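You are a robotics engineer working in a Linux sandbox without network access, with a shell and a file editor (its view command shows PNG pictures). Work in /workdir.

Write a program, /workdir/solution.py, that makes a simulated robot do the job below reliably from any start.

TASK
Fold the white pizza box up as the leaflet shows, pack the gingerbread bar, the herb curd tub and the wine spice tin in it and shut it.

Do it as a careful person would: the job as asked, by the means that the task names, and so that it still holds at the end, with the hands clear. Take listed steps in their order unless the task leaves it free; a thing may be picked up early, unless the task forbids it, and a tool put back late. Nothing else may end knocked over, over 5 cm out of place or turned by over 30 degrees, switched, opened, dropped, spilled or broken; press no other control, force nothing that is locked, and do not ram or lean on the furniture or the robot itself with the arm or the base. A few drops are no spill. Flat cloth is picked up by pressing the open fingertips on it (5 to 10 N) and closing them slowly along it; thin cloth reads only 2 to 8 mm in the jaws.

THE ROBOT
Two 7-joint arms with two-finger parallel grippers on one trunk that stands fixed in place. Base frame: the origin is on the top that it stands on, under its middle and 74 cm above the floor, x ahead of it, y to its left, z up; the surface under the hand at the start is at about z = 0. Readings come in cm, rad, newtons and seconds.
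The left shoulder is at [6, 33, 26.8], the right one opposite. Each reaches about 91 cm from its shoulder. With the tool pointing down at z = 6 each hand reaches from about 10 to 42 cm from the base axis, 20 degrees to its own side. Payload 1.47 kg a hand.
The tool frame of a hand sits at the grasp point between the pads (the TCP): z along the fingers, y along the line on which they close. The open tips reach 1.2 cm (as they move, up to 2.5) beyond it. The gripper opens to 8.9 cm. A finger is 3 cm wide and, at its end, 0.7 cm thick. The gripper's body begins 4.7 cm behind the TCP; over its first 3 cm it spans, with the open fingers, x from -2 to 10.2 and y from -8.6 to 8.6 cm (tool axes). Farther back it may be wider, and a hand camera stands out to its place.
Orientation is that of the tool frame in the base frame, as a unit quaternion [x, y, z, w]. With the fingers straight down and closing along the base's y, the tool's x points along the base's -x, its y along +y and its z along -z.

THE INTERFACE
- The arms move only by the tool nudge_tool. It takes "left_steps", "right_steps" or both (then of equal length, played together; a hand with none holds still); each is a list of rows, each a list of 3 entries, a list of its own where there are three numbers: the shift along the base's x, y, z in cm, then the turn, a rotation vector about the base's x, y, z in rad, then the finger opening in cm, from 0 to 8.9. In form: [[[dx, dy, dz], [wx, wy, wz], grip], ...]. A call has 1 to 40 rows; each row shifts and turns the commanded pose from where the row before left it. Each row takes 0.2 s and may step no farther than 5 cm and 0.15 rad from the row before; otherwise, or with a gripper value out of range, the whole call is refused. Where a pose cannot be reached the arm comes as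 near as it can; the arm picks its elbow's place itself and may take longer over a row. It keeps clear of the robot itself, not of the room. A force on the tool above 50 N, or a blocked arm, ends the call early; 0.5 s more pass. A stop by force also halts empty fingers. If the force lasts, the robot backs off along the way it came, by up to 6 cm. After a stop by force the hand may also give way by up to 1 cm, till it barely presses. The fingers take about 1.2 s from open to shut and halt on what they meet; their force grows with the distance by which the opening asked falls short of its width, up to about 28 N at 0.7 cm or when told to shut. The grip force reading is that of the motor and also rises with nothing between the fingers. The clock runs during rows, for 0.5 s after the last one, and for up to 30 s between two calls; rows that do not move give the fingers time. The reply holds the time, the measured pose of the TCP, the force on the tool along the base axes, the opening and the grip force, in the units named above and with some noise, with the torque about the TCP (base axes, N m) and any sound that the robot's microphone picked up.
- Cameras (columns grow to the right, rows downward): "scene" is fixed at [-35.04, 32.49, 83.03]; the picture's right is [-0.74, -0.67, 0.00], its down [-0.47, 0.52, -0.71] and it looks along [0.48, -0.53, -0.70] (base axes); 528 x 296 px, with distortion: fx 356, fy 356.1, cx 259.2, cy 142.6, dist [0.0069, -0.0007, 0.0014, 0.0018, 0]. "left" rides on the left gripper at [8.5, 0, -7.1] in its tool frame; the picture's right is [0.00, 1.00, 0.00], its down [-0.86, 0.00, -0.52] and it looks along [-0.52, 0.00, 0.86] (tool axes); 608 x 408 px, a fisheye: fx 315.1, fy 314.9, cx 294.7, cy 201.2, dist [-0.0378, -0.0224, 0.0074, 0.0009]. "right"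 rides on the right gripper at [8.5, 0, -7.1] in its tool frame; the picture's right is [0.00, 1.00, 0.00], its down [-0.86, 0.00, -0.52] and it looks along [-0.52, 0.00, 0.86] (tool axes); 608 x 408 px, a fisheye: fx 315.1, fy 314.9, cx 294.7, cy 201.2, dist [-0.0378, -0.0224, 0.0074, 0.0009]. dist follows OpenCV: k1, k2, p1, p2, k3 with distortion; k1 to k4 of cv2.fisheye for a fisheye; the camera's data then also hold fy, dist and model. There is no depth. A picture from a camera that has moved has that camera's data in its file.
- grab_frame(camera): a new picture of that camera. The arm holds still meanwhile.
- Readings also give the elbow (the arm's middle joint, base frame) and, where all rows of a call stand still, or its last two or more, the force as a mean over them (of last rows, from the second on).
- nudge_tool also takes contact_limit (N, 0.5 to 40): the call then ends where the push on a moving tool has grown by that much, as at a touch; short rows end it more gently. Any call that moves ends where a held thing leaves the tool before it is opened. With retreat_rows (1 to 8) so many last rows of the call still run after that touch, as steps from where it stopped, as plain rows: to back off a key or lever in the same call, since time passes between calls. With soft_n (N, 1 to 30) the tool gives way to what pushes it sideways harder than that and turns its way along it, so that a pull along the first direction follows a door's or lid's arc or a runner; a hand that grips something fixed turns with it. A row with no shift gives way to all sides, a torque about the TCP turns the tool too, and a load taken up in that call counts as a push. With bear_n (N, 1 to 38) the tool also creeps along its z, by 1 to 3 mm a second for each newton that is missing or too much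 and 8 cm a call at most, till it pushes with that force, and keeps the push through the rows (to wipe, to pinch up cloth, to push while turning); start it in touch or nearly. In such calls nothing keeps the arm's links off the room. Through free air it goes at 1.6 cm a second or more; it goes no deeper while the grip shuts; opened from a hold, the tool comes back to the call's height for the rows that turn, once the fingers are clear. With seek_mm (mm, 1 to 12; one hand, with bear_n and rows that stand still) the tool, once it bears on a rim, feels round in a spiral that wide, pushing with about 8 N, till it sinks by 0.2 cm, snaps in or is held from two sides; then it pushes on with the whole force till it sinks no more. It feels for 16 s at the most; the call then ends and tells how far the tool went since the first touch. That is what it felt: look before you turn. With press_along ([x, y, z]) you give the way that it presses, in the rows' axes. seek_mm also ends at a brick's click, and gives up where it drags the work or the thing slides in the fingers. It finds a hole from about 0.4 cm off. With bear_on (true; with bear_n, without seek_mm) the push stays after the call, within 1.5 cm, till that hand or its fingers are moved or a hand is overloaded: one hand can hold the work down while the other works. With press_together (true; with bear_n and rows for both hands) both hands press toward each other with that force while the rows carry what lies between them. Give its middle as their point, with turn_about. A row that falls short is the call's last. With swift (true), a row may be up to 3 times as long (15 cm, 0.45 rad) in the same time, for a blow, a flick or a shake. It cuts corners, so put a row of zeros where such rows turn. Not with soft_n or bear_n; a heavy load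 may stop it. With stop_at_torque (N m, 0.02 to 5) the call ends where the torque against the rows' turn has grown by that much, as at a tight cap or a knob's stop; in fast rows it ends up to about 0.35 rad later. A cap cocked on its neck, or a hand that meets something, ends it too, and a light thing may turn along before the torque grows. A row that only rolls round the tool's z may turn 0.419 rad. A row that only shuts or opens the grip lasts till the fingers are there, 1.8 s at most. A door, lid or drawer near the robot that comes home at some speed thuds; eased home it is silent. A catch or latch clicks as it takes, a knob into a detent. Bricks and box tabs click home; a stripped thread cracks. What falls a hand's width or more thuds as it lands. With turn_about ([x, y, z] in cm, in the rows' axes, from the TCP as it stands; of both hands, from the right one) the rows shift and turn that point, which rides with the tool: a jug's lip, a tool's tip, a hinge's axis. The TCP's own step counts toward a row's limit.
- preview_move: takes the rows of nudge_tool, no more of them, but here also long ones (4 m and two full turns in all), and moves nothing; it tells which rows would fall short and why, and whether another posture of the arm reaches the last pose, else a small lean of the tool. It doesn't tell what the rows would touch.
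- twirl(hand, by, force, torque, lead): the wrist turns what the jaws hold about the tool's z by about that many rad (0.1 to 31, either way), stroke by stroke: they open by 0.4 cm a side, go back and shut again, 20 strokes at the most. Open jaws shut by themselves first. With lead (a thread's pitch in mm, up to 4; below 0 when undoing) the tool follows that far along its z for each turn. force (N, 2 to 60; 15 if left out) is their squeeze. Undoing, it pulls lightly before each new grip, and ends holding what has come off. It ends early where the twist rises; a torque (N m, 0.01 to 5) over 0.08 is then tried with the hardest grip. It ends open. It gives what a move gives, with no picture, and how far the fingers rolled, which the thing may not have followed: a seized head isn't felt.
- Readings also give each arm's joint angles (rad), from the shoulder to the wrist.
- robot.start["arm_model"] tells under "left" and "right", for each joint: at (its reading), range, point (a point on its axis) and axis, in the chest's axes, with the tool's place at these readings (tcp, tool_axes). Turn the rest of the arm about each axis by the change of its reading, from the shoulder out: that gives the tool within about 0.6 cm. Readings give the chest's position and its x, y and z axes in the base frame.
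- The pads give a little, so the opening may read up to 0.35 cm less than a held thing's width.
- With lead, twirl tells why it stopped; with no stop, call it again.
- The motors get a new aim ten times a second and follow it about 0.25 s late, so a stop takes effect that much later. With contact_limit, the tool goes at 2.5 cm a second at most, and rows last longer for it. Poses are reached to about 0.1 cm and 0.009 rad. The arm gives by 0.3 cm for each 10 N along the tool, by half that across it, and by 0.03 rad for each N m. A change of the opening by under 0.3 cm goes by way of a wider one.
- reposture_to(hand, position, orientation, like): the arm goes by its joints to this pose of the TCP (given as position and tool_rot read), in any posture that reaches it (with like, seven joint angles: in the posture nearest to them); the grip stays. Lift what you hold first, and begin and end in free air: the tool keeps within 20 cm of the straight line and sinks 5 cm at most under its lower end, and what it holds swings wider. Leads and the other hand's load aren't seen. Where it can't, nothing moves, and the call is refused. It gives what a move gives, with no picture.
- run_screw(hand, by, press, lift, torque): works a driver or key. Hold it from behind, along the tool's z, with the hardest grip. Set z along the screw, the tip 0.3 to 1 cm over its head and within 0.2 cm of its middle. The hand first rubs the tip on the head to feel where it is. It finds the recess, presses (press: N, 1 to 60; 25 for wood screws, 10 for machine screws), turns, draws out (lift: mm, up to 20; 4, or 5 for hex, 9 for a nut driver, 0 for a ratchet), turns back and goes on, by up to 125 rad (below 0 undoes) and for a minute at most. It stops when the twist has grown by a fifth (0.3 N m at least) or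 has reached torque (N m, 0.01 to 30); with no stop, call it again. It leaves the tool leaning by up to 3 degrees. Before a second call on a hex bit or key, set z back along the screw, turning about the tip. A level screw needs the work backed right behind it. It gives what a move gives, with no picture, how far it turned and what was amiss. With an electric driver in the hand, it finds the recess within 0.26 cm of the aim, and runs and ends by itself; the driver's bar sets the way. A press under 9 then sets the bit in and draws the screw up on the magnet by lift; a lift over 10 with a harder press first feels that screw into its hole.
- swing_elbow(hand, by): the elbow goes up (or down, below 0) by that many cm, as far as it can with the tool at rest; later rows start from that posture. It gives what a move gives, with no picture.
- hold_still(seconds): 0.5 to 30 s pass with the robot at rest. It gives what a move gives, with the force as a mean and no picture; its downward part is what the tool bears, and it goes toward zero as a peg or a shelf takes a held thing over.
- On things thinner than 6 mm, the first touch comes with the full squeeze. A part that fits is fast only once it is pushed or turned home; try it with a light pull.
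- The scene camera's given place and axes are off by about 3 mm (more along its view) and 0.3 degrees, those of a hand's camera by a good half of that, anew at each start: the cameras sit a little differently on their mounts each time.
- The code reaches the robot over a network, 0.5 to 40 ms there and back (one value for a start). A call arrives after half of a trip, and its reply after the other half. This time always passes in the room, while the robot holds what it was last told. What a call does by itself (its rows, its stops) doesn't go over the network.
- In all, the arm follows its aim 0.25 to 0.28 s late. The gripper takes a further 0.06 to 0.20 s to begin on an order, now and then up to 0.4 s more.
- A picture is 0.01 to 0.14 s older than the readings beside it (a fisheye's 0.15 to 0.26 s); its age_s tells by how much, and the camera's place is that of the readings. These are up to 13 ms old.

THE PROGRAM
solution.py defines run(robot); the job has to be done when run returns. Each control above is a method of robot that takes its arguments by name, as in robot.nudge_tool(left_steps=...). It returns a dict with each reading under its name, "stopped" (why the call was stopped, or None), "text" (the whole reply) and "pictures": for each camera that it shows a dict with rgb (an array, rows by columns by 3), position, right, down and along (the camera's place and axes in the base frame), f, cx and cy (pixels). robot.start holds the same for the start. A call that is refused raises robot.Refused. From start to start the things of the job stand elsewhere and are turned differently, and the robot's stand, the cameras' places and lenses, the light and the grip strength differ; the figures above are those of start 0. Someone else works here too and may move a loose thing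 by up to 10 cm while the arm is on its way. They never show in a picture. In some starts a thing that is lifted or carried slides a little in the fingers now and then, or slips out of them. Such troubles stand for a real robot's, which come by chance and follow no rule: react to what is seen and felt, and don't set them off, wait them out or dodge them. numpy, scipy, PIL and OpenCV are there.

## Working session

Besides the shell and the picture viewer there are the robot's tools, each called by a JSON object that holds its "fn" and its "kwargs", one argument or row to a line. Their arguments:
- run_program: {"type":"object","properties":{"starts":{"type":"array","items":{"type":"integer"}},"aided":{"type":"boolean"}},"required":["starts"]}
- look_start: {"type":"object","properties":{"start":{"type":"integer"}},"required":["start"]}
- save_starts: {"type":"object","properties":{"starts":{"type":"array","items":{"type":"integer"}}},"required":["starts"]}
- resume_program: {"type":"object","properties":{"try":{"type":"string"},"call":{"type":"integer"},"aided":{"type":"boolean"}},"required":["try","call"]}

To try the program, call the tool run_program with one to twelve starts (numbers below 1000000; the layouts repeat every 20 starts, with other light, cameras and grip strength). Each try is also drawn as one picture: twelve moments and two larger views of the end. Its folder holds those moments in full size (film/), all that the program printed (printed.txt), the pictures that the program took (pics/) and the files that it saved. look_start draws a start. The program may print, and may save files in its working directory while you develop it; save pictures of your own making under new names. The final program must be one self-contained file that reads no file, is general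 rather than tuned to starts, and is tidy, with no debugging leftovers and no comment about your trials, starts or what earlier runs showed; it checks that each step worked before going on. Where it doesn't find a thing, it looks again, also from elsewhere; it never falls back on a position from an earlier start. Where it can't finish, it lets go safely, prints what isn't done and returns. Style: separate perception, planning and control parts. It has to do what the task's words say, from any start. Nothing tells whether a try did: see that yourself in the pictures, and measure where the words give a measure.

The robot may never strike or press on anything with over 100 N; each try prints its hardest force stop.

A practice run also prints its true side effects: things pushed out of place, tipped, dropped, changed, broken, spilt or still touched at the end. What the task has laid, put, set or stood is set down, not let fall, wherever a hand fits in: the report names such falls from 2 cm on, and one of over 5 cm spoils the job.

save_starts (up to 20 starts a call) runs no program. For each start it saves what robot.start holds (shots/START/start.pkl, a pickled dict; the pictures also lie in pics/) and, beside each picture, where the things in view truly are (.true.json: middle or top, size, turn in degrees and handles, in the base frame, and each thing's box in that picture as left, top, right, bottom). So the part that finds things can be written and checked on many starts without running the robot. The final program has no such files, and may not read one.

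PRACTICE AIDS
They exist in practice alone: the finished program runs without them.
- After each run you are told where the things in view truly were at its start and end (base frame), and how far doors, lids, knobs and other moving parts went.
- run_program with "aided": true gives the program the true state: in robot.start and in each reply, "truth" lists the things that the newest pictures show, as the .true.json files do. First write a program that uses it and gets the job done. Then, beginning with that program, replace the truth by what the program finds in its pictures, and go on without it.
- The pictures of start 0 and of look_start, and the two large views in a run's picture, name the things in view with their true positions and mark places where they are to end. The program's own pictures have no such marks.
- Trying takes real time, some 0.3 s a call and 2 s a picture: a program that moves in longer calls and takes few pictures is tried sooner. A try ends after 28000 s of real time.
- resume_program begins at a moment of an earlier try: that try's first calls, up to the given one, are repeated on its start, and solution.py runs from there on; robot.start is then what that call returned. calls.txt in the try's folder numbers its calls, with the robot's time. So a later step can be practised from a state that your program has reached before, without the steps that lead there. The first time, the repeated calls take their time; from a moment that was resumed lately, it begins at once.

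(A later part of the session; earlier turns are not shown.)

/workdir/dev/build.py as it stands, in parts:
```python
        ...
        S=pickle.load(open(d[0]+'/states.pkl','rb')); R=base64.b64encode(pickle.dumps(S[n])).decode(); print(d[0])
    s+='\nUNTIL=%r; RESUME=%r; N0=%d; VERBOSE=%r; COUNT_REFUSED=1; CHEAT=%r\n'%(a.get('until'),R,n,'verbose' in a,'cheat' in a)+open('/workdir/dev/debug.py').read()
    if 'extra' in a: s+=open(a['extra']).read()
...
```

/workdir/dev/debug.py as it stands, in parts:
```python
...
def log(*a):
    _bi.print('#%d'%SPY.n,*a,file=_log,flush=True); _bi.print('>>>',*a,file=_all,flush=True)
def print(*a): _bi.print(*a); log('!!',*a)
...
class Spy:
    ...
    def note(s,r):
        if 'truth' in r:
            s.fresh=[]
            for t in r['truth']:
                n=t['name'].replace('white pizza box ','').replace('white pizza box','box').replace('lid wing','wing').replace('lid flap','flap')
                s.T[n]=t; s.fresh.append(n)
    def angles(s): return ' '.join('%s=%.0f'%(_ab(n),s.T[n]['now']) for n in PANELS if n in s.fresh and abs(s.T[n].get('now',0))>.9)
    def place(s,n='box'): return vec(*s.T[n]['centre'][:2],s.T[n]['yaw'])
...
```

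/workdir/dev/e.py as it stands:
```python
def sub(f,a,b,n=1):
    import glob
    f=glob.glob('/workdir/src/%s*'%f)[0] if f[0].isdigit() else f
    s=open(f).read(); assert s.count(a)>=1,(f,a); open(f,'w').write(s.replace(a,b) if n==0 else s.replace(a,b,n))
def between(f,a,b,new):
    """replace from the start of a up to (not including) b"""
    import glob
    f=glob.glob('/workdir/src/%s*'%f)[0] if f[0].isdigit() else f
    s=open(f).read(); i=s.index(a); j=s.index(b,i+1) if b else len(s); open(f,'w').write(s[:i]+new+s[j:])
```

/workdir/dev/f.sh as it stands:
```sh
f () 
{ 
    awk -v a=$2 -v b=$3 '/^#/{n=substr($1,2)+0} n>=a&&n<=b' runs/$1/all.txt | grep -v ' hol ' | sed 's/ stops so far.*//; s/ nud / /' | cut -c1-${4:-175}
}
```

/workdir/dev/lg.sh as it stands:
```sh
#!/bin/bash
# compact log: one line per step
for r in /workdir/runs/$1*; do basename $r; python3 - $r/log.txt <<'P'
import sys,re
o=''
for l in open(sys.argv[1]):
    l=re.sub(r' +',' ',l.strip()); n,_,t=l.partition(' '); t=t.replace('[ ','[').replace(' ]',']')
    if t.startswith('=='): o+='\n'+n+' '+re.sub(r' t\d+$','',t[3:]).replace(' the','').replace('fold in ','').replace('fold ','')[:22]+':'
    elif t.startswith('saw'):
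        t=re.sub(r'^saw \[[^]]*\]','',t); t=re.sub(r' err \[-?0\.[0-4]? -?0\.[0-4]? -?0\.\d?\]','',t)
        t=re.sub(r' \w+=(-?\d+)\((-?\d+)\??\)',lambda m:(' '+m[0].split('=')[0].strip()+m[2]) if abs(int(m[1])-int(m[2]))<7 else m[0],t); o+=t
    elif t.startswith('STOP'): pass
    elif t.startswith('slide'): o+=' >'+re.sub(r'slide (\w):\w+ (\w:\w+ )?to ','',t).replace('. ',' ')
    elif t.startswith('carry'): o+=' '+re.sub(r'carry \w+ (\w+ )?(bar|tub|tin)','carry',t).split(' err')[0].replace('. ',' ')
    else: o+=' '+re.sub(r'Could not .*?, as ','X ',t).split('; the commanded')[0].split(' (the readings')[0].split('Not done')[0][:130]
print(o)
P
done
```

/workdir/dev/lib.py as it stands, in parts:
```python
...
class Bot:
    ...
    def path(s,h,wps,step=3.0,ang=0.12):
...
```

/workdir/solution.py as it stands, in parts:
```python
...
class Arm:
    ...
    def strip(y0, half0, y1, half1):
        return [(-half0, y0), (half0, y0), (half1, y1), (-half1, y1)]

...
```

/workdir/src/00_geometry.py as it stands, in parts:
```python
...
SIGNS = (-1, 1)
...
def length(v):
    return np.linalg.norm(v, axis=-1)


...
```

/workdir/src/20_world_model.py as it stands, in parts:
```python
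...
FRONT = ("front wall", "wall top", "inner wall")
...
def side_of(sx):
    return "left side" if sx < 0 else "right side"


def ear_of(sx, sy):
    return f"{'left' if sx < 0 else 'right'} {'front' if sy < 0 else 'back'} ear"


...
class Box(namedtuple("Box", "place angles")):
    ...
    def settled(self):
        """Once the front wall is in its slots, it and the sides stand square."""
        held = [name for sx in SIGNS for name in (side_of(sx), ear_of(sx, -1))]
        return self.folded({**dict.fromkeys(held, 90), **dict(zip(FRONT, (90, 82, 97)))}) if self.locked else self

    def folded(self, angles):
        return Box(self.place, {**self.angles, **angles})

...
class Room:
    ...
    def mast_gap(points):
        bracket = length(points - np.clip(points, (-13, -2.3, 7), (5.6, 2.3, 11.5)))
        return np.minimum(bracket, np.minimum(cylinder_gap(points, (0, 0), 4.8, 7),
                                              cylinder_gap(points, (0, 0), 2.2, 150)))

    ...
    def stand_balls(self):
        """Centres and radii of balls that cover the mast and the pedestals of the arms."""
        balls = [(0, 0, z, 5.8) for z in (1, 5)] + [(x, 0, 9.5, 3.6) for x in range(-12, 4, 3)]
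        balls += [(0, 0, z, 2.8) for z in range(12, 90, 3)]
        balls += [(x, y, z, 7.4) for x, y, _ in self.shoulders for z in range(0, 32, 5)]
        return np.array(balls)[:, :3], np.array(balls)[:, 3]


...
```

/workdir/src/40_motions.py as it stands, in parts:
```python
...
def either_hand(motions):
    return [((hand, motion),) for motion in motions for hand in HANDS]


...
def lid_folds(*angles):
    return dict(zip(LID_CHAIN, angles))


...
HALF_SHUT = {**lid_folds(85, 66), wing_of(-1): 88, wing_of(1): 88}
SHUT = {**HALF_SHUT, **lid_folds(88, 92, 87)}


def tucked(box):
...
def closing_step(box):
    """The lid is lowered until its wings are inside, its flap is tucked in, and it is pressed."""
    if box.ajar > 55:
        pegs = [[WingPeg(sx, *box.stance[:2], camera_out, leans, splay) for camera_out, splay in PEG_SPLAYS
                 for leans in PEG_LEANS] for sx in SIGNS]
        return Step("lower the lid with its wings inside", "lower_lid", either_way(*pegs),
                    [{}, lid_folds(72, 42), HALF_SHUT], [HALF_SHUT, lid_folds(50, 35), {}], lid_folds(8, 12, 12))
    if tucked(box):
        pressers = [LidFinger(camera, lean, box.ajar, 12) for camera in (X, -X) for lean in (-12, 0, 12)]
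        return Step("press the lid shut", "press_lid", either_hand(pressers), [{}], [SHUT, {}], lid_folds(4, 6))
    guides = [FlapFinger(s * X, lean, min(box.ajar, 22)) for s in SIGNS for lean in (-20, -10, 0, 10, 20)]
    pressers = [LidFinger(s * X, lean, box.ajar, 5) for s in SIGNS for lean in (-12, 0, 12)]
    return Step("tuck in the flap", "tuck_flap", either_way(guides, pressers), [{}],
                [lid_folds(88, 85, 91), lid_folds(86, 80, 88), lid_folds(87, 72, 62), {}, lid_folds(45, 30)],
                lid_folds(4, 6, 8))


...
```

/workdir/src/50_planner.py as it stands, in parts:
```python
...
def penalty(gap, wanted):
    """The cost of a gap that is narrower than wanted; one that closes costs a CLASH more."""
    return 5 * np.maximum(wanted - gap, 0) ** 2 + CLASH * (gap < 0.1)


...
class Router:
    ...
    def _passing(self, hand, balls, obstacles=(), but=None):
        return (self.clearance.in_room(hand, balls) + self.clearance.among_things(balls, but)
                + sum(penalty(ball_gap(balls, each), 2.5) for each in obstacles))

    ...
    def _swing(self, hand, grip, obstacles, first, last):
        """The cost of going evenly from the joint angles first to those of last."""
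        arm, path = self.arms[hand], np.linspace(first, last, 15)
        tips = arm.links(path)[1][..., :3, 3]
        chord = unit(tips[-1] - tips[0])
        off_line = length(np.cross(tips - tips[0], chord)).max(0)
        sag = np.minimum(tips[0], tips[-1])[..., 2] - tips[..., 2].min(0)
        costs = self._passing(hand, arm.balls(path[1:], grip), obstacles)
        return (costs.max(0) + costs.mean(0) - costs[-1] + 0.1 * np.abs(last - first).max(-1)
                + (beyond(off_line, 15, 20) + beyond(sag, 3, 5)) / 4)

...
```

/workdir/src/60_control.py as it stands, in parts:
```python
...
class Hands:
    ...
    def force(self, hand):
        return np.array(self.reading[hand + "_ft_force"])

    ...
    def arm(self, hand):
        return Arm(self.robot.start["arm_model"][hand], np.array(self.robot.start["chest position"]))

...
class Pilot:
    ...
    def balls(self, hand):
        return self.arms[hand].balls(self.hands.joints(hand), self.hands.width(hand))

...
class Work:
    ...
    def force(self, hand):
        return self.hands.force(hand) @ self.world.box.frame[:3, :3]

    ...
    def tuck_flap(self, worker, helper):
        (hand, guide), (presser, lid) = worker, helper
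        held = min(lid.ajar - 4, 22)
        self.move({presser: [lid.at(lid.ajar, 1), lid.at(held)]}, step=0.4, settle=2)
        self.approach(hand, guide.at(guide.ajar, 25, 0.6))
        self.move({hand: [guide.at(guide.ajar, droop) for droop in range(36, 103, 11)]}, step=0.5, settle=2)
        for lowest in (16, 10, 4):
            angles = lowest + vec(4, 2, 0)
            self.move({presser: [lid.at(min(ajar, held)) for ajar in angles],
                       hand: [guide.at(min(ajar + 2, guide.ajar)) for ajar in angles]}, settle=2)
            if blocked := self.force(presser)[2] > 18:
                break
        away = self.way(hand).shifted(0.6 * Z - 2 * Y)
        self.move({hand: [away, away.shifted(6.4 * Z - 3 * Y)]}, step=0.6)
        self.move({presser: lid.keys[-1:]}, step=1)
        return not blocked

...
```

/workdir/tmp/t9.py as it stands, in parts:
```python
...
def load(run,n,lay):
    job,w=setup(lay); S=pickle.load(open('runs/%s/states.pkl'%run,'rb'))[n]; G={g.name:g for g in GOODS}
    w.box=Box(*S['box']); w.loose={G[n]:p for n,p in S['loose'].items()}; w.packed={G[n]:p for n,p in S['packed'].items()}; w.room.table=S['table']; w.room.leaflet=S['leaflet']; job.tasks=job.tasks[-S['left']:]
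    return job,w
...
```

View /workdir/tmp/a.png

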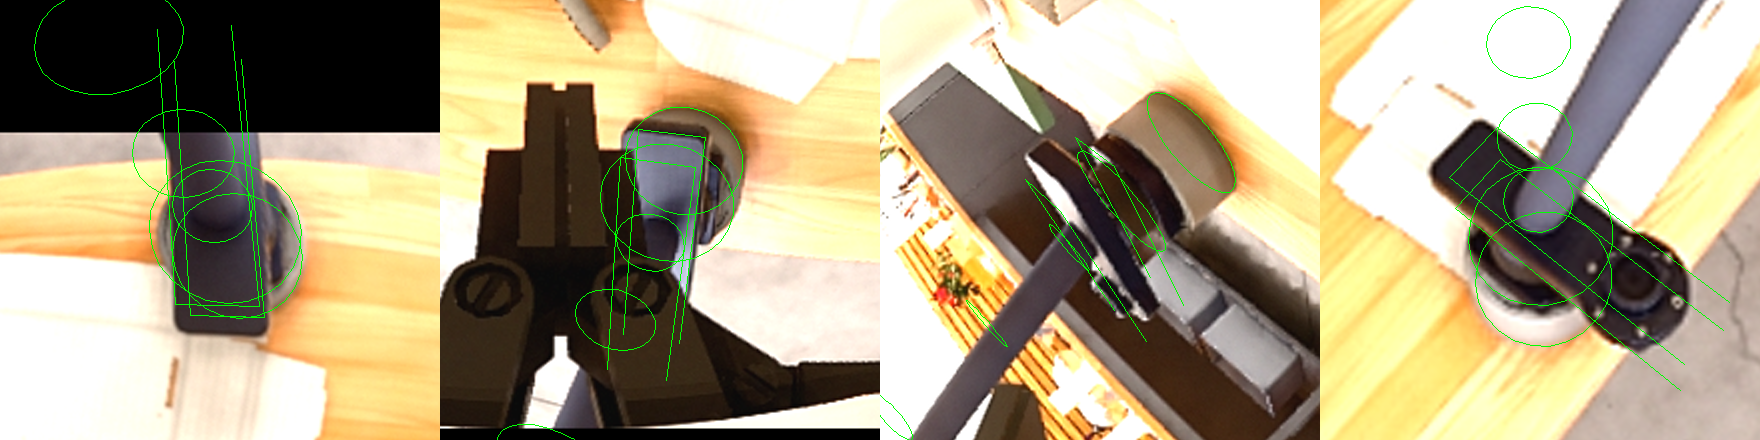

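```bash
cd /workdir && . dev/f.sh; grep -B3 -A3 "did not close on the [gh]" runs/072_start{36,29,39}/log.txt -h | cut -c1-170; for s in 36 29 39; do n=$(grep "did not close on the [gh]" runs/072_start$s/log.txt | head -1 | cut -d' ' -f1 | tr -d '#'); f 072_start$s $((n-6)) $((n+1)) 150 | grep -v '>>>'; echo; done; sed -n 500,540p src/60_control.py; grep -n "def grasp_on" -A8 src/40_motions.py
```

```text
#639   saw [ 16.2  15.8 269. ] BW=30(30) Ld=22(20) RW=66(64)
#639 == pack gingerbread bar
#650   carry gingerbread bar left 0 24 c4.3 [ 32.2 -41.3] to [ 20.9  15.7 269. ] true [ 32.  -41.8  90. ]
#652 !! Could not pack the gingerbread bar, as the fingers did not close on the gingerbread bar.
#662   saw [ 16.2  15.8 268.8] err [ 0.3 -0.1 -1.2]
#690   carry gingerbread bar right 0 24 c3.6 [ 38.7 -46.1] to [ 20.9  15.7 448.8] true [ 38.6 -47.   91. ]
#710   saw [ 16.2  15.8 269. ]
--
#537   carry gingerbread bar right 0 -24 c34.3 [  2.4 -49.3] to [ 30.  18. 180.] true [   3.   -48.8 -140. ]
#554   saw [ 19.   -3.2 161. ] moved [-0.9  0.8 -3.8]
#563   carry gingerbread bar left 0 12 c2.8 [30.5 18.2] to [ 17.5  -7.6 341. ] true [30.1 17.9 -1. ]
#565 !! Could not pack the gingerbread bar, as the fingers did not close on the gingerbread bar.
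#572   saw [ 18.9  -3.3 161.2]
#581   carry gingerbread bar left 0 12 c4.3 [24.2 11.4] to [ 17.4  -7.8 341.2] true [23.9 11.2 -1. ]
#599   saw [ 19.   -3.  161.2]
--
#84 == lift the right side t162
#84   slide L:SideGrip to [ 30.  12. 150.] c2.3+3.2 ['herb curd tub']
#94   carry herb curd tub right 330 24 c2.3 [16.1 17.8] to [ 42.  36. 270.] true [  15.7   18.2 -135. ]
#96 !! Could not lift the right side, as the fingers did not close on the herb curd tub.
#104   saw [ 18.5  -8.3 183.8]
#104 NOT felt right
#104 == lift the right side t198
#651 1202 L(57.92 17.18 2.15) w7.05 F(-0 1 6) d(-0.1 -0.3 1)  
#652 1204 L(57.95 16.89 0.87) w0.02 F(0 0 0) d(-0.1 -0.3 1)  
#653 1206 L(55.24 17.00 7.24) w0.02 F(-1 1 0) d(-0.1 -0.3 1)  

#563 1053 L(-3.62 -23.81 8.05) w6.91 F(-1 1 0) d(-0.0 0.1 0) FW=90 WT=82 IW=97 Ld=18 F=57 LS=90 LW=64 LBE=85 RS=90 RW=63 
#564 1056 L(-3.66 -23.93 1.03) w6.91 F(-0 0 0) d(-0.0 0.1 0) FW=90 WT=82 IW=97 Ld=18 F=57 LS=90 LW=64 LBE=85 RS=90 RW=63 RBE=85 
#565 1059 L(-3.55 -23.88 0.47) w0.00 F(-0 -0 1) d(-0.0 0.1 0) FW=90 WT=82 IW=97 Ld=18 F=57 LS=90 LW=64 LBE=85 RS=90 RW=63 RBE=85 
#566 1060 L(-4.92 -24.39 7.30) w0.00 F(-0 1 0) d(-0.0 0.1 0) FW=90 WT=82 IW=97 Ld=18 F=57 LS=90 LW=64 LBE=85 RS=90 RW=63 

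#94 182 R(1.47 -26.50 8.58) w8.00 F(1 0 0) d(0.0 0.2 0) LS=92 LFE=-40 LBE=-40 
#95 185 R(1.53 -26.49 1.44) w8.00 F(-0 0 -0) d(0.0 0.2 0) LS=92 LFE=-40 LBE=-40 
#96 187 R(1.83 -26.70 0.65) w0.00 F(-0 0 0) d(0.0 0.2 0) LS=92 LFE=-40 LBE=-40 
#97 189 R(-0.65 -24.99 6.99) w0.00 F(-0 0 -1) d(0.0 0.2 0) LS=92 LFE=-40 LBE=-40 


    def _release(self, good, hand):
        way = self.hands.aim[hand].opened(good.width + 0.8)
        self.hands.move({hand: [way]}, settle=2)
        self.hands.move({hand: [way.shifted(7 * Z)]}, step=1.5)

    def _take_back(self, good, carry):
        hand, points = carry.pick.hand, np.array([way.pose[:3, 3] for way in carry.path])
        reached = length((points - self.hands.pose(hand)[:3, 3])[:, :2]).argmin()
        self.hands.move({hand: [way.at_height(points[:, 2].max()) for way in carry.path[reached::-1]]}, step=2)
        self._lower(good, hand, carry.grasp)
        self._release(good, hand)
306:def grasp_on(good, pitch):
307-    """The way that grips a good, in the good's frame, leaning by pitch toward the camera."""
308-    height = max(good.grasp_height, 0.3 + PAD_HALF_WIDTH * abs(sin(pitch)))
309-    point = height * Z + (height - good.height / 2) * np.tan(np.radians(pitch)) * X
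310-    return tip_at(point, down(X, pitch * X), good.width)
311-
312-
313-class Berthing(Motion):
314-    """Sets a good down at its berth in the box."""
```

```bash
cd /workdir && . dev/f.sh; f 072_start21 686 696 210 | sed 's/FW=90 WT=[0-9]* IW=[0-9]*//; s/LS=90//; s/RS=90//; s/w0.0[0-9]//g'; f 072_start25 684 696 210| sed 's/FW=90 WT=[0-9]* IW=[0-9]*//; s/LS=90//; s/RS=90//; s/w0.0[0-9]//g';  f 072_start33 680 690 210| sed 's/FW=[89][09] WT=[0-9]* IW=[0-9]*//; s/LS=90//; s/RS=90//; s/w0.0[0-9]//g'; grep -n "class WingPeg" -A52 src/40_motions.py
```

```text
#689 1201 L(12.30 19.39 10.99)  F(-0 0 0) R(-12.22 19.46 10.81)  F(-0 -1 0) d(0.1 -0.5 -0) BW=29 Ld=11 F=58 LS=89 LW=64 LFE=90 LBE=84  RW=63 RBE=84 
#690 1203 L(8.83 19.43 11.01)  F(4 -0 -0) R(-8.79 19.48 10.82)  F(-4 -0 0) d(0.2 -0.5 0) BW=28 Ld=11 F=58 LS=89 LW=103 LFE=90 LBE=83  RW=102 RBE=84 
#691 1204 L(8.85 9.92 14.68)  F(4 -0 0) R(-8.67 9.97 14.55)  F(-3 0 0) d(0.3 -4.0 0) WT=82 BW=48 Ld=18 F=58 LS=89 LW=102 LBE=86 RS=89 RW=104 RBE=86 
#692 1205 L(8.79 1.36 13.52)  F(3 -1 2) R(-8.59 1.43 13.38)  F(-1 -0 1) d(0.2 -4.0 0) BW=68 Ld=30 F=58 LS=89 LW=100 LFE=90 LBE=88 RS=89 RW=102 RBE=88 
#693 1207 L(8.60 -4.74 11.01)  F(0 -1 5) R(-8.54 -4.87 10.58)  F(-1 0 -1) d(0.1 -4.0 2) WT=82 IW=97 Ld=59 F=56 LS=89 LW=71 LFE=90 LBE=87 RS=89 RW=94 RBE=88 
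#694 1208 L(8.08 -5.79 10.89)  F(11 6 42) R(-8.64 -7.33 8.08)  F(-0 -1 -0) d(-0.1 -4.1 0)  Ld=59 F=56 LS=88 LW=66 LFE=90 LBE=87 RS=89 RW=91 
#695 1210 L(10.70 -6.38 10.42)  F(4 -5 37) R(-11.34 -7.29 8.14)  F(0 0 0) d(0.0 -4.0 0)  Ld=60 F=56 LS=88 LW=61 LFE=90 LBE=87 RS=91 RW=88 
#696 1211 L(11.38 -7.39 15.20)  F(0 0 0) R(-11.39 -7.08 15.15)  F(-0 0 -0) d(1.0 -4.8 -0)  LS=88 LW=61 LFE=90 LBE=83  RW=63 RBE=86 
#687 1214 L(-12.21 18.93 11.52)  F(-1 1 1) R(12.24 18.87 11.55)  F(-0 -1 0) d(0.1 -0.3 -0) WT=81 IW=98 BW=32 Ld=11 F=56  LW=63 LBE=84  RW=63 RBE=85
#688 1216 L(-8.77 18.80 11.34)  F(-4 1 -1) R(8.76 18.91 11.51)  F(4 -1 0) d(0.3 -0.5 1) WT=81 IW=98 BW=29 Ld=12 F=56  LW=103 LBE=84  RW=104 RBE=84
#689 1217 L(-8.77 9.93 14.58)  F(-3 1 1) R(8.68 9.82 14.55)  F(3 1 0) d(0.1 -3.9 -0) WT=81 IW=98 BW=45 Ld=22 F=56 LS=89 LW=101 LBE=86  RW=105 RBE=86
#690 1218 L(-8.70 1.24 13.49)  F(-2 0 1) R(8.63 1.29 13.49)  F(2 -0 0) d(0.1 -3.9 -0) WT=81 IW=98 BW=65 Ld=35 F=56 LS=89 LW=99 LBE=88  RW=103 RBE=88
#691 1220 L(-8.59 -5.02 10.61)  F(-3 1 2) R(8.60 -4.84 10.95)  F(3 -0 4) d(0.5 -3.9 1)  Ld=66 F=56 LS=89 LW=89 LBE=94  RW=66 RBE=87
#692 1221 L(-8.65 -7.34 8.38)  F(-9 -1 6) R(8.65 -6.49 9.88)  F(12 -2 25) d(0.5 -4.0 2)  Ld=66 F=56 LS=89 LW=88 LBE=110 RS=92 RW=75 RBE=88
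#693 1223 L(-11.26 -7.43 8.33)  F(-0 0 -0) R(11.27 -7.51 8.29)  F(0 1 0) d(0.2 -3.9 1)  BW=34 Ld=30 LS=89 LW=64 LBE=83 RS=92 RW=63 RBE=88
#694 1224 L(-11.27 -7.40 15.35)  F(0 -1 0) R(11.53 -7.53 15.18)  F(-1 -0 -0) d(0.2 -3.9 1)  BW=34 Ld=30 LS=89 LW=64 LBE=83 RS=92 RW=63 RBE=88
#695 1227 rep L(-11.26 3.29 37.37)  F(0 0 -0) q[-0.2 -0.6  0.   2.1  0.2  1.7  1.4] d(0.2 -3.9 1) 
#696 1228 rep R(11.43 -2.87 37.43)  F(0 1 0) q[ 0.8 -0.1  0.1  1.7  0.1  1.4  2.5] d(0.2 -3.9 1) 
#683 1197 L(12.22 19.51 10.81)  F(-0 0 -0) R(-12.28 19.43 10.74)  F(1 -0 0) d(0.0 0.0 -0) BW=32 Ld=8 F=57  LW=63 LFE=90 LBE=85  RW=64 RBE=84 head pan, tilt: [0.017, 1.115]
#684 1200 L(8.72 19.51 10.78)  F(5 -1 0) R(-8.75 19.49 10.71)  F(-4 0 -2) d(-0.0 -0.1 1) BW=30 Ld=8 F=57  LW=105 LFE=90 LBE=85  RW=104 RBE=84 head pan, tilt: [0.017, 1.115]
#685 1201 L(8.48 9.66 14.55)  F(3 0 0) R(-8.53 10.01 14.61)  F(-3 0 1) d(-0.3 -1.4 -0) BW=55 Ld=20 F=57  LW=108 LFE=90 LBE=87  RW=105 RBE=87 head pan, tilt: [0.017, 1.115]
#686 1202 L(8.37 1.53 13.50)  F(6 -0 6) R(-8.54 1.27 13.60)  F(-2 -1 -1) d(-0.3 -1.4 -1) WT=84 BW=80 Ld=24 F=57  LW=92 LFE=90 LBE=89  RW=100 RBE=89 head pan, tilt: [0.017, 1.115]
#687 1204 L(8.34 -4.24 11.28)  F(-1 2 14) R(-8.60 -5.06 10.60)  F(-0 -1 0) d(-0.3 -1.4 -1)  Ld=60 F=57  LW=64 LFE=90 RS=89 RW=84 RBE=90 head pan, tilt: [0.017, 1.115]
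#688 1206 L(11.19 -4.68 11.05)  F(0 -2 11) R(-11.23 -4.92 10.59)  F(1 -1 0) d(-0.2 -1.4 -1)  Ld=60 F=57  LW=64 LFE=90 RS=89 RW=84 RBE=99 head pan, tilt: [0.017, 1.115]
#689 1207 L(11.26 -5.09 17.54)  F(-1 -0 0) R(-11.18 -4.76 17.38)  F(1 -0 -1) d(0.4 -1.8 -2)  Ld=26  LW=64 LFE=90 LBE=85 RS=89 RW=64 RBE=84 head pan, tilt: [0.017, 1.115]
#690 1209 rep R(-5.02 11.79 34.13)  F(0 0 1) q[ 0.7 -0.3 -0.   2.   0.5  1.4 -2.6] d(0.4 -1.8 -2)  head pan, tilt: [0.017, 1.115]
240:class WingPeg(Motion):
241-    """One of two closed hands that squeeze the wings and carry the lid until they are inside.
242-
243-    A stance is the angles of the back wall and the lid, and how far the hands pull ahead of
244-    them, which keeps the back wall upright so that the wings pass the back ears.
245-    """
246-
247-    STANCES = ((55, 30, 0.8), (72, 42, 3.0), (86, 52, 5.0), (90, 62, 6.0), (90, 74, 6.2))
248-
249-    def __init__(self, sx, back, lid, camera_out, leans, splay):
250-        self.sx, self.start, self.leans, self.splay = sx, (back, lid, 0), leans, splay
251-        self.sense = 1 if camera_out else -1
252-        self.cost = 0.5 * (not camera_out) + np.abs(np.subtract(leans, 12)) @ (0.04, 0.02)
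253-        self.touches = ["lid", "flap", wing_of(sx), side_of(sx)]
254-        self.beside = self.at(self.start, 10.8)
255-        last = self.at(self.STANCES[-1], 9.8)
256-        self.keys = [self.beside.shifted(5 * Z), self.beside, *map(self.at, (self.start, *self.STANCES[:3])),
257-                     last, last.shifted(7 * Z)]
258-
259-    def at(self, stance, out=7.15):
260-        back, lid, pull = stance
261-        point = lid_point(back, lid, 10.5, 1.7) + self.sx * out * X - pull * Y
262-        lean = np.interp(back + lid, (114, 163), self.leans)
263-        rotation = spin(X, lean) @ down(self.sense * self.sx * X, self.splay * self.sx * X)
264-        return tip_at(point, rotation, across=-self.sense * PAD_HALF_WIDTH)
265-
266-
267-def closing_lid_point(ajar, along, outward=0.0):
268-    """A point along the lid, and off it, as it stands ajar by an angle on the upright back wall."""
269-    return vec(0, 8.85, 4.95) + along * slope(180 - ajar) + outward * slope(90 - ajar)
270-
271-
272-class LidFinger(Motion):
273-    """Closed fingers that press the lid down."""
274-
275-    touches = [*LID_CHAIN, wing_of(-1), wing_of(1)]
276-
277-    def __init__(self, camera, lean, ajar, along):
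278-        self.rotation = down(camera, 12 * Y + lean * X)
279-        self.ajar, self.along, self.cost = ajar, along, abs(lean) / 20
280-        self.keys = [self.at(ajar, 5), self.at(4), self.at(8, 7)]
281-
282-    def at(self, ajar, off=0.0):
283-        lift = PAD_HALF_WIDTH * abs(self.rotation[2, 0]) * Z
284-        return finger_corner(closing_lid_point(ajar, self.along, off) + lift, self.rotation, -Y)
285-
286-
287-class FlapFinger(Motion):
288-    """Closed fingers that fold the flap under the lid and guide it behind the front wall."""
289-
290-    touches = ["lid", "flap", *FRONT]
291-
292-    def __init__(self, camera, lean, ajar):
```

```bash
cd /workdir && python3 - <<'E'
import pickle,numpy as np
d=pickle.load(open('runs/072_start28/data.pkl','rb')); last=None
for e in d:
    t=e['truth'].get('leaflet')
    if t and (last is None or np.abs(np.subtract(t['centre'],last)).max()>0.1): print(e['n'],t['centre'],t['yaw'],e['leaflet']); last=t['centre']
    prev=e['n']
print([e['n'] for e in d])
E
dev/lg.sh 072_start28 | cut -c1-250 | sed -n 1,40p
```

```text
072_start28

#13 lift left side: >[12 -12 165.] c2.7+2.8 moved [1.1 -1.4 7.5] LS19
#60 up left side: >[12 -12 165.] c3.9+3.6 !! X stopped in row 4 (right hand): the force on the tool passed its limit at 50 N moved [0. 0.6 -2.8] NOT felt right
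#79 up left side: >[24 16 165.] c9.7+4.8 ['herb curd tub', 'wine spice tin'] carry left 285 24 c2.0 [24.5 16.1] to [56 30 225.] true [24.3 17 -111.] >[24 16 165.] c7.7+2.8 ['wine spice tin'] carry left 210 24 c1.6 [28.8 5.9] to [56 20 225.] true [29.
#185 lift right side: RS15
#214 up right side: RS92 RFE-40 RBE-40
#240 left front ear: LS89 LFE82
#260 right front ear: >[34 16 135.] c0.0+2.4 RS87 RFE84
#300 left back ear: cast R:EarFold L:Press c5.2 LS86 LBE84
#321 right back ear: RS87 RBE83
#341 lift front wall: FW0 WT10 IW6
#369 roll front wall into i: moved [-0.3 -0.7 0.] FW90 WT81 IW98
#400 lift lid: >[24 8 165.] c0.0+3.5 BW16 Ld3 F=2(9)
#452 raise back wall and li: >[24 4 165.] c0.0+2.8 BW31 Ld4 F1
#499 crease lid and flap: BW36 Ld16 F58
#526 left wing: >[30 20 285.] c0.8+0.0 BW35 Ld16 LW63
#573 right wing: >[26 20 285.] c0.0+0.1 BW34 Ld15 RW63
#618 pack gingerbread bar: >[26 20 270.] c0.0+0.0 carry right 180 24 c4.9 [16.6 -57.8] to [30.7 20.1 449.5] true [16.3 -57.2 -49.] at [-0.2 4.7 -177.5]
#667 pack herb curd tub: >[34 24 180.] c0.0+1.5 carry right 210 24 c4.1 [55.4 30.] to [30.8 26.3 179.5] true [56.1 30.1 -171.] at [3. -2.4 -179.8]
#714 pack wine spice tin: carry right 165 12 c3.4 [55.8 20.2] to [37.1 26.3 179.8] true [56.1 20 -60.] at [-3.3 -2.4 -179.8]
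#743 lower lid with its win: >[32 20 195.] c0.0+1.7 moved [-1.1 3.9 -0.5] BW84 Ld64 F58
#782 tuck in flap: BW89 Ld85 F93
#802 press lid shut: BW89 Ld90 END cpu 223 real 1738 FW=90 WT=82 IW=97 BW=89 Ld=90 F=90 LS=90 RS=89Traceback (most recent call last):
  File "<stdin>", line 4, in <module>
AttributeError: 'tuple' object has no attribute 'get'
```

```bash
cd /workdir && sed -n 76,130p dev/debug.py | cut -c1-240; python3 - <<'E'
import pickle,numpy as np
d=pickle.load(open('runs/072_start28/data.pkl','rb')); last=None
print(str(d[3]['truth'])[:300])
E
grep -A14 "^#79 ==" runs/072_start28/log.txt | cut -c1-140
```

```text
    p=c.grasp.pose[:2,3]
    log('  carry',good.name,c.pick.hand,c.pick.turn,c.pick.pitch,'c%.1f'%c.cost,p,'to',c.goal,('true %s'%SPY.place(good.name)) if good.name in SPY.T else '')
    return old(self,good,c)
@_wrap(Work,'_lower')
def _(old,self,good,hand,way):
    r=old(self,good,hand,way); d=self.hands.pose(hand)[2,3]-way.pose[2,3]
    if abs(d)>.4: log('  lowered HIGH by %.1f'%d)
    return r
@_wrap(Pilot,'_follow')
def _(old,self,hand,routes):
    if routes[0].cost>8: log('  route',hand,'c%.1f'%routes[0].cost)
    return old(self,hand,routes)
_data=[]
@_wrap(Lookout,'views')
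def _(old,self,pictures):
    pictures=list(pictures); SPY.shot=dict(cams=[{k:v for k,v in p.items() if k!='rgb'} for p in pictures],joints={h:(self.hands.joints(h),self.hands.width(h)) for h in HANDS})
    return old(self,pictures)
def _dump(kind,w,was,**k):
    if 1:
        _data.append(dict(kind=kind,n=SPY.n,**SPY.shot,box=tuple(was),loose={g.name:p for g,p in w.loose.items()},packed={g.name:p for g,p in w.packed.items()},table=w.room.table,leaflet=w.room.leaflet,
            truth=(SPY.place() if 'box' in SPY.T else w.box.place,{n:SPY.T[n]['now'] for n in PANELS if n in SPY.T and 'now' in SPY.T[n]}),fresh=set(SPY.still),**k))
        _pk.dump(_data,open('data.pkl','wb'))
@_wrap(Lookout,'inspect')
def _(old,self,outcomes=({},),doubts=(),*a):
    was=self.world.box
    try: old(self,outcomes,doubts,*a)
    except Trouble as t:
        if not CHEAT or 'look as' not in str(t): _dump('failed',self.world,was,outcomes=outcomes,doubts=doubts); raise
        log('  NO FIT'); self.world.box=Box(SPY.place(),was.folded(outcomes[0]).angles)
    _dump('inspect',self.world,was,outcomes=outcomes,doubts=doubts)
    b=self.world.box; o='  saw %s'%b.place+(' q%.2f'%SPY.q if SPY.q<.22 else '')
    if length((b.place-was.place)[:2])>.7 or abs(b.place[2]-was.place[2])>1.5: o+=' moved %s'%(b.place-was.place)
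    d=0*Z
    if 'box' in SPY.T:
        d=b.place-SPY.place(); d[2]=wrap(d[2])
        if length(d[:2])>.35 or abs(d[2])>1: o+=' err %s'%d
    for n in PANELS:
        t=SPY.T.get(n,{}).get('now')
        if n in doubts or (t is not None and n in SPY.still and abs(t-b.angles[n])>10): o+=' %s=%.0f'%(_ab(n),b.angles[n])+('' if t is None else '(%.0f%s)'%(t,'' if n in SPY.still else '?'))
    log(o)
    if CHEAT: self.world.box=Box(b.place-d*(length(d[:2])>.6 or abs(d[2])>2),{**b.angles,**{n:SPY.T[n]['now'] for n in PANELS if all(m in SPY.still for g in ([n],)+tuple(g for g in(FRONT,LID_CHAIN) if n in g) for m in g) and 'now' in SPY.T[
@_wrap(BoxFit,'best')
def _(old,self,guesses,doubts):
    b=old(self,guesses,doubts); SPY.fit=b; SPY.q=self.quality(b); return b
@_wrap(Lookout,'confirm_box')
def _(old,self):
    try: old(self)
    finally:
        _dump('confirm',self.world,self.world.box); d=SPY.fit.place-self.world.box.place
        if length(d[:2])>.5 or abs(d[2])>1.5 or SPY.q<.15: log('  confirm',d,'q%.2f'%SPY.q)
_JobInit=Job.__init__
def _init(self,robot):
    _JobInit(self,robot); SPY.job=self
Job.__init__=_init
if RESUME:
(array([ 13.4, -13.3, 172. ]), {'front wall': -0.0, 'wall top': -0.1, 'inner wall': 0.1, 'back wall': -0.0, 'lid': 0.0, 'flap': 0.0, 'left side': -0.0, 'left wing': 0.1, 'left front ear': 0.1, 'left back ear': 0.1, 'right side': 0.0, 'right wing': 0.0, 'right front ear': 0.0, 'right back ear': 0.0})
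#79 == fold up the left side t171
#79   slide L:Press to [ 24.  16. 165.] c9.7+4.8 ['herb curd tub', 'wine spice tin']
#87   carry herb curd tub left 285 24 c2.0 [24.5 16.1] to [ 56.  30. 225.] true [  24.3   17.  -111. ]
#102   saw [ 13.2 -12.7 169.8]
#102   slide L:Press to [ 24.  16. 165.] c7.7+2.8 ['wine spice tin']
#111   carry wine spice tin left 210 24 c1.6 [28.8  5.9] to [ 56.  20. 225.] true [ 29.6   6.4 -75. ]
#125   saw [ 13.2 -12.7 169.8]
#125   slide L:Press to [ 24.  16. 165.] c5.7+0.8 
#141   saw [ 21.7   6.5 169.8] moved [-2.3 -9.5  4.8]
#141   cast L:SideFold R:Press c9.3 
#141   slide L:Press R:Press to [ 24.  16. 165.] c2.8+0.8 
#158   saw [ 24.2  15.6 165.5]
#185   saw [ 24.3  15.7 166. ] LS=93(93) LFE=-41(-42) LBE=-41(-42)
#185 == lift the right side t374
#214   saw [ 24.   15.7 166.5] RS=19(15?)
```

```bash
cd /workdir && cat > tmp/ed.py <<'E'
exec(open('dev/e.py').read())
sub('20','''        """Once the front wall is in its slots, it and the sides stand square."""
        held = [name for sx in SIGNS for name in (side_of(sx), ear_of(sx, -1))]
        return self.folded({**dict.fromkeys(held, 90), **dict(zip(FRONT, (90, 82, 97)))}) if self.locked else self
''','''        """Squares the folds that others hold in place.

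        The front wall in its slots holds the sides, and a steep flap under a shut lid is inside.
        """
        if not self.locked:
            return self
        held = [name for sx in SIGNS for name in (side_of(sx), ear_of(sx, -1))]
        if self.ajar < 5 and self.angles["flap"] > 55:
            held.append("flap")
        return self.folded({**dict.fromkeys(held, 90), **dict(zip(FRONT, (90, 82, 97)))})
''')
sub('20','(-13, -2.3, 7), (5.6, 2.3, 11.5)','(-13, -2.7, 7), (7, 2.7, 11.8)')
sub('20','for x in range(-12, 4, 3)]','for x in range(-10, 6, 3)]')
sub('50','''        costs = self._passing(hand, arm.balls(path[1:], grip), obstacles)
        return (costs.max(0) + costs.mean(0) - costs[-1] + 0.1 * np.abs(last - first).max(-1)
''','''        centres, radii = balls = arm.balls(path[1:], grip)
        costs = self._passing(hand, balls, obstacles)
        lowest = (centres[..., 2] - radii).min((0, -1))
        return (costs.max(0) + costs.mean(0) - costs[-1] + penalty(lowest - 1, 3) + 0.1 * np.abs(last - first).max(-1)
''')
sub('60','self.force(presser)[2] > 18','self.force(presser)[2] > 22')
sub('40','''SHUT = {**HALF_SHUT, **lid_folds(88, 92, 87)}
''','''SHUT = {**HALF_SHUT, **lid_folds(88, 92, 87)}
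FLAP_OUTSIDE = lid_folds(88, 87, 35)
''')
sub('40','''either_hand(pressers), [{}], [SHUT, {}], lid_folds(4, 6))''','''either_hand(pressers), [{}], [SHUT, {}, FLAP_OUTSIDE],
                    lid_folds(4, 6))''')
E
python3 tmp/ed.py; python3 - <<'E'
s=open('/workdir/dev/debug.py').read()
s=s.replace("                s.T[n]=t; s.fresh.append(n)\n","                if n=='leaflet' and n in s.T and length(np.subtract(t['centre'],s.T[n]['centre']))>.15: log('LEAFLET',t['centre'])\n                s.T[n]=t; s.fresh.append(n)\n")
open('/workdir/dev/debug.py','w').write(s)
E
cat dev/build.py; sed -n 1,200p src/00_geometry.py
```

```text
"""build.py [final] [until=NAME] [resume=RUNDIR:CALL] [verbose]"""
import sys,glob,pickle,base64
a=dict(x.split('=',1) if '=' in x else (x,1) for x in sys.argv[1:])
s=''.join(open(f).read() for f in sorted(glob.glob('/workdir/src/*.py')))
if 'final' not in a:
    R,n=None,0
    if 'resume' in a:
        d,n=a['resume'].split(':'); n=int(n); d=glob.glob('/workdir/runs/%s*'%d); assert len(d)==1,d
        S=pickle.load(open(d[0]+'/states.pkl','rb')); R=base64.b64encode(pickle.dumps(S[n])).decode(); print(d[0])
    s+='\nUNTIL=%r; RESUME=%r; N0=%d; VERBOSE=%r; COUNT_REFUSED=1; CHEAT=%r\n'%(a.get('until'),R,n,'verbose' in a,'cheat' in a)+open('/workdir/dev/debug.py').read()
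    if 'extra' in a: s+=open(a['extra']).read()
compile(s,'solution.py','exec'); open('/workdir/solution.py','w').write(s); print(len(s.split('\n')),'lines')
"""Fold a pizza box from its flat blank, pack three goods in it and shut it.

The parts of this file: geometry, models, perception, motions, planning, control and the job.
Lengths are in cm, forces in N and angles in degrees, but for joint angles, which are in rad.
Poses are 4 x 4 matrices. The box frame lies under the middle of the base panel, with Y toward
the lid and Z up.
"""
import itertools
import re
from collections import namedtuple
from contextlib import contextmanager, suppress
from functools import cached_property, partial

import cv2
import numpy as np
from scipy.ndimage import maximum_filter1d
from scipy.spatial.transform import Rotation

# ======================================================================================
# Geometry
# ======================================================================================

X, Y, Z = np.eye(3)
SIGNS = (-1, 1)
HANDS = ("left", "right")


class Trouble(Exception):
    """A step did not go as it should."""


def other(hand):
    return "right" if hand == "left" else "left"


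def vec(*numbers):
    return np.array(numbers, float)


def grid(*axes):
    return np.array(list(itertools.product(*axes)), float)


def area_round(x, y):
    """Points that span a patch of the table."""
    return grid((x - 10, x, x + 10), (y - 15, y, y + 15), [0])


def length(v):
    return np.linalg.norm(v, axis=-1)


def unit(v):
    return v / np.maximum(length(v), 1e-9)[..., None]


def sin(angle):
    return np.sin(np.radians(angle))


def cos(angle):
    return np.cos(np.radians(angle))


def wrap(angle):
    return (angle + 180) % 360 - 180


def heading(angle):
    """The level direction at this angle from X."""
    return vec(cos(angle), sin(angle), 0)


def spin(axis, angle):
    """Rotation matrices about a unit axis, for one angle or an array of them."""
    cross = np.array([[0, -axis[2], axis[1]], [axis[2], 0, -axis[0]], [-axis[1], axis[0], 0]])
    angle = np.asarray(angle, float)[..., None, None]
    return np.eye(3) + sin(angle) * cross + (1 - cos(angle)) * (cross @ cross)


def pose(rotation, position):
    matrix = np.zeros(np.shape(rotation)[:-2] + (4, 4))
    matrix[..., :3, :3], matrix[..., :3, 3], matrix[..., 3, 3] = rotation, position, 1
    return matrix


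def shift(offset):
    return pose(np.eye(3), offset)


def turn_about(point, axis, angle):
    rotation = spin(axis, angle)
    return pose(rotation, point - rotation @ point)


def on_table(place):
    """Poses for places given as x, y and yaw."""
    place = np.asarray(place, float)
    return pose(spin(Z, place[..., 2]), place * (1, 1, 0))


def apply(frame, points):
    """Carries points (n x 3) by one pose or by an array of poses."""
    return points @ np.swapaxes(frame[..., :3, :3], -1, -2) + frame[..., None, :3, 3]


def difference(start, end):
    """The shift and the rotation vector (rad) that lead from one pose to another."""
    turn = Rotation.from_matrix(end[:3, :3] @ start[:3, :3].T).as_rotvec()
    return end[:3, 3] - start[:3, 3], turn


def between(start, end, count):
    """So many evenly spaced poses that follow the first one and end at the second."""
    offset, turn = difference(start, end)
    share = np.arange(1, count + 1)[:, None] / count
    return pose(Rotation.from_rotvec(share * turn).as_matrix() @ start[:3, :3],
                start[:3, 3] + share * offset)


def stages(start, end, count):
    """So many evenly spaced tuples of numbers that follow the first and end at the second."""
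    return list(np.linspace(start, end, count + 1)[1:])


def pointing(fingers, camera):
    """The tool's rotation with its fingers along one direction and its camera toward another."""
    z = unit(fingers)
    x = unit(camera - z * (camera @ z))
    return np.column_stack([x, np.cross(z, x), z])


def down(camera, lean=0 * Z):
    """The tool pointing down, its body leaning along the vector lean by as many degrees."""
    return spin(unit(np.cross(Z, lean)), length(lean)) @ pointing(-Z, camera)
```

```bash
cd /workdir && python3 dev/build.py final && (python3 -m pyflakes solution.py 2>&1 | head); python3 - <<'E'
import re,ast,collections
s=open('/workdir/solution.py').read()
words=collections.Counter(re.findall(r'\w+',s))
t=ast.parse(s); names=set()
for n in ast.walk(t):
    if isinstance(n,(ast.FunctionDef,ast.ClassDef)): names.add(n.name)
    if isinstance(n,ast.Name) and isinstance(n.ctx,ast.Store): names.add(n.id)
    if isinstance(n,ast.Attribute) and isinstance(n.ctx,ast.Store): names.add(n.attr)
    if isinstance(n,ast.alias): names.add(n.name)
    if isinstance(n,ast.arg): names.add(n.arg)
print([n for n in names if words[n]<2])
L=s.split('\n'); print(collections.Counter(len(l)//10*10 for l in L if len(l)>=100)); print([i+1 for i,l in enumerate(L) if len(l)>120])
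print([l.strip() for l in L if '#' in l and '====' not in l])
E
```

```text
2639 lines
python3.13: No module named pyflakes
['numpy']
Counter({100: 89, 110: 28, 120: 3})
[1063, 1264, 2082]
['# Geometry', '# Models: the robot', '# Models: the box, the goods and the room', '# Perception', '# Planning: what one hand can do to the box, in the box frame', '# Planning: the steps of the leaflet', '# Planning: where the box is to lie, which hand does what, and how the hands get there', '# Control', 'GIVE = 0.07  # cm that an arm yields sideways for each newton', '# The job']
```

```bash
cd /workdir && sed -n 262,424p src/60_control.py
```

```text
        inward = apply(np.linalg.inv(self.world.box.frame), self.hands.arm(hand).shoulder[None])[0]
        deeper = 0.3 * unit((inward - press.contact.pose[:3, 3]) * (1, 1, 0)) - Z
        offset = force / 45 * deeper
        for _ in range(6):
            self.move({hand: [press.contact.shifted(offset)]}, step=0.15, settle=2)
            felt = self.force(hand)
            slack = (felt + 5 * brace) @ brace * (felt[2] > force / 2)
            if felt[2] > 0.87 * force and abs(slack) < 3:
                return
            offset = offset + np.clip((force - felt[2]) / 35, 0, 0.5) * deeper + 0.8 * GIVE * slack * brace
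        if felt[2] < 0.7 * force:
            raise Trouble("the holding hand finds nothing to press on")

    def pinch(self, hand, way, thickest):
        self.approach(hand, way.opened(self.hands.aim[hand].grip))
        self.move({hand: [way]})
        if not 0.12 < self.hands.width(hand) < thickest:
            raise Trouble("the fingers did not close on the card")

    def unpinch(self, hand, opening):
        self.move({hand: [self.way(hand).opened(opening)]})

    def slide(self, slide):
        """Takes the box through the slide's places."""
        frames = on_table(slide.places)
        hand, grip = slide.cast[0]
        if isinstance(grip, SideGrip):
            self.pinch(hand, grip.grasp, 0.6)
            self.hands.move({hand: [grip.grasp.carried(frame) for frame in frames]}, step=1.5)
            self.world.box = Box(slide.places[-1], self.world.box.angles)
            self.unpinch(hand, 3)
        else:
            self.move({hand: [press.contact.shifted(0.4 * Z)] for hand, press in slide.cast}, 0.5, contact_limit=10)
            self.move({hand: [press.contact.shifted(-0.2 * Z)] for hand, press in slide.cast}, 0.1, settle=2)
            self._drag(slide.cast, frames)
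            self.world.box = Box(slide.places[-1], self.world.box.angles)
        self.hands.move({hand: [self.hands.aim[hand].shifted(7 * Z)] for hand, _ in slide.cast})

    def _drag(self, cast, frames):
        """The fingertips slip on the card, so each goes somewhat farther than its spot is to go."""
        paths = {}
        for hand, press in cast:
            ways = [press.contact.carried(frame).at_height(self.hands.aim[hand].pose[2, 3]) for frame in frames[::3]]
            offsets = [way.pose[:3, 3] - ways[0].pose[:3, 3] for way in ways]
            more = 0.08 + 0.8 / max(length(offsets[-1]), 1)
            paths[hand] = [way.shifted(more * offset) for way, offset in zip(ways[1:], offsets[1:])]
        self.hands.move(paths, 1.0, bear_n=9)

    def peel(self, worker, helper):
        hand, peel = worker
        self.hold(*helper, 2.2 * peel.push, peel.outward)
        self.move({hand: peel.lift(*self._seat(hand, peel))})
        lifted = length(self.force(hand)) > 3
        self.move({hand: peel.leave() + peel.keys[-1:]})
        self.withdraw(helper)
        return lifted

    def _seat(self, hand, peel):
        """Feels for the pose in which the pad pushes on the edge, just off the table."""
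        for lower in (0, 0.06, 0.12):
            self.approach(hand, peel.at(peel.start, 0.5, peel.grip))
            for up in np.arange(0.03, -0.6, -0.07):
                self.move({hand: [peel.at(peel.start, up, peel.grip)]}, step=0.15, settle=2)
                if self.force(hand)[2] > 1.5:
                    break
            out, up = peel.reach - 0.6 * GIVE * peel.push, up + self.force(hand)[2] / 35 - lower
            for _ in range(8):
                self.move({hand: [peel.at(out, up, peel.grip)]}, step=0.3, settle=2)
                felt = self.force(hand)
                missing = peel.push - felt @ peel.outward
                if felt[2] > 2 and missing < peel.push - 3:
                    up += (felt[2] - 0.7) / 45
                elif abs(missing) > 2:
                    out -= min(GIVE * missing, 0.6)
                else:
                    return out, up
                if out < peel.reach - GIVE * (peel.push - missing) - 1.5:
                    break
            self.move({hand: [self.way(hand).shifted(0.6 * Z), peel.at(peel.start, 1, peel.grip)]}, step=1)
        raise Trouble("the finger does not find the edge of the card")

    def fold_side(self, worker, helper):
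        hand, fold = worker
        self.hold(*helper, 31, fold.outward)
        self.approach(hand, fold.rise[0])
        self.move({hand: fold.rise}, step=0.6, settle=2)
        angle = 158
        while 2 < (felt := length(self.force(hand))) < (30 if angle < 175 else 21) and angle < 200:
            angle += np.clip(0.6 * (23 - felt), 4, 7)
            self.move({hand: [fold.face(angle)]}, step=0.2, settle=2)
        self.move({hand: [fold.face(a) for a in (160, 140, 125, 110, 95, 80)] + fold.keys[-1:]}, step=1)
        self.withdraw(helper)
        return felt > 2

    def fold_ear(self, worker, helper):
        hand, ear = worker
        self.hold(*helper, 15)
        self.approach(hand, ear.swing[0])
        self.move({hand: ear.swing}, step=1.5, settle=1)
        self.move({hand: ear.release + ear.keys[-1:]}, step=1.5)
        self.withdraw(helper)
        return True

    def roll_front(self, worker, helper):
        hand, roll = worker
        self.hold(*helper, 32, Y)
        self.approach(hand, roll.rise[0])
        self.move({hand: roll.rise + roll.roll}, step=0.6)
        clicks, lift = self.hands.clicks, 0 * Z
        for way, most in zip(roll.shove, (26, 26, 24, 17, 17, 17)):
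            self.move({hand: [way.shifted(lift)]}, step=0.3, settle=2)
            lift = lift + np.clip((self.force(hand)[2] - 4) / 40, 0, 0.15) * Z
            if self.force(hand)[1] > most:
                break
        self.move({hand: roll.leave + [roll.on_rim(0, 7)]}, step=1)
        self.move({hand: [roll.on_rim(0, 5.7), roll.on_rim(0, 4.8)]}, step=0.5, settle=2)
        self.move({hand: roll.keys[-1:]})
        self.withdraw(helper)
        return self.hands.clicks > clicks

    def lift_lid(self, worker, helper):
        (hand, grip), (holder, tray) = worker, helper
        self.pinch(holder, tray.grasp, 1.4)
        self.move({holder: [tilted(tray.grasp, tilt) for tilt in np.linspace(0, tray.TILT, 5)]}, settle=2)
        self.pinch(hand, grip.grasp, 0.6)
        lowering = stages((tray.TILT, 0, *grip.capture), (0, -0.6, *grip.stances[0]), 8)
        self.move({holder: [tilted(tray.grasp, tilt) for tilt, *_ in lowering],
                   hand: [tilted(grip.at(stance, slack), tilt) for tilt, slack, *stance in lowering]})
        self.unpinch(holder, tray.WIDE)
        self.move({holder: [tray.above, tray.above.opened(0), tray.press.contact.backed(7)]})
        self.hold(holder, tray.press, 25)
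        self._bend(hand, grip, grip.stances, 5, -0.6)
        self.withdraw((holder, tray.press))
        return True

    def raise_lid(self, worker, helper):
        """A pull keeps the lid in line with the back wall, so that it is the wall that bends."""
        return self.bend_lid(worker, helper, 6)

    def bend_lid(self, worker, helper, pull=0):
        hand, grip = worker
        self.hold(*helper, 22 + pull)
        self.pinch(hand, grip.grasp, 0.6)
        self._bend(hand, grip, [grip.capture, *grip.stances], pull, 0.0)
        self.withdraw(helper)
        return True

    def _bend(self, hand, grip, stances, pull, slack):
        """Leads the pinched flap through stances, and keeps up a pull along the lid."""
        for start, end in zip(stances, stances[1:]):
            slack += np.clip(GIVE * (pull + self.force(hand) @ slope(start[0] + start[1])), -0.8, 0.5)
            self.move({hand: [grip.at(stance, slack) for stance in stages(start, end, 6)]}, settle=2)
            if self.hands.width(hand) < 0.12:
                raise Trouble("the flap has slipped out of the fingers")
        self.unpinch(hand, 4)
        self.move({hand: grip.keys[-1:]})

    def fold_wing(self, worker, helper):
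        hand, wing = worker
        self.hold(*helper, 15)
        self.pinch(hand, wing.grasp, 0.6)
        self.move({hand: wing.roll}, settle=2)
        held = self.hands.width(hand) > 0.12
```

```bash
cd /workdir && awk 'length>118{print FILENAME":"FNR": "$0}' src/*.py; sed -n 1,240p src/40_motions.py | wc -c
```

```text
src/40_motions.py:190:         self.keys = [self.above.opened(3.5), self.grasp.opened(self.WIDE), tilted(self.grasp, self.TILT), self.press.contact]
src/40_motions.py:391:                 [front_folds(90, 83, 96), front_folds(40, 50, 35), front_folds(20, 50, 30), front_folds(30, 15, 15), {}],
src/60_control.py:193:         self.go_both({first: goal, other(first): self.viewpoint(other(first), points, [self.posture(first, goal)], eye)})
10559
```

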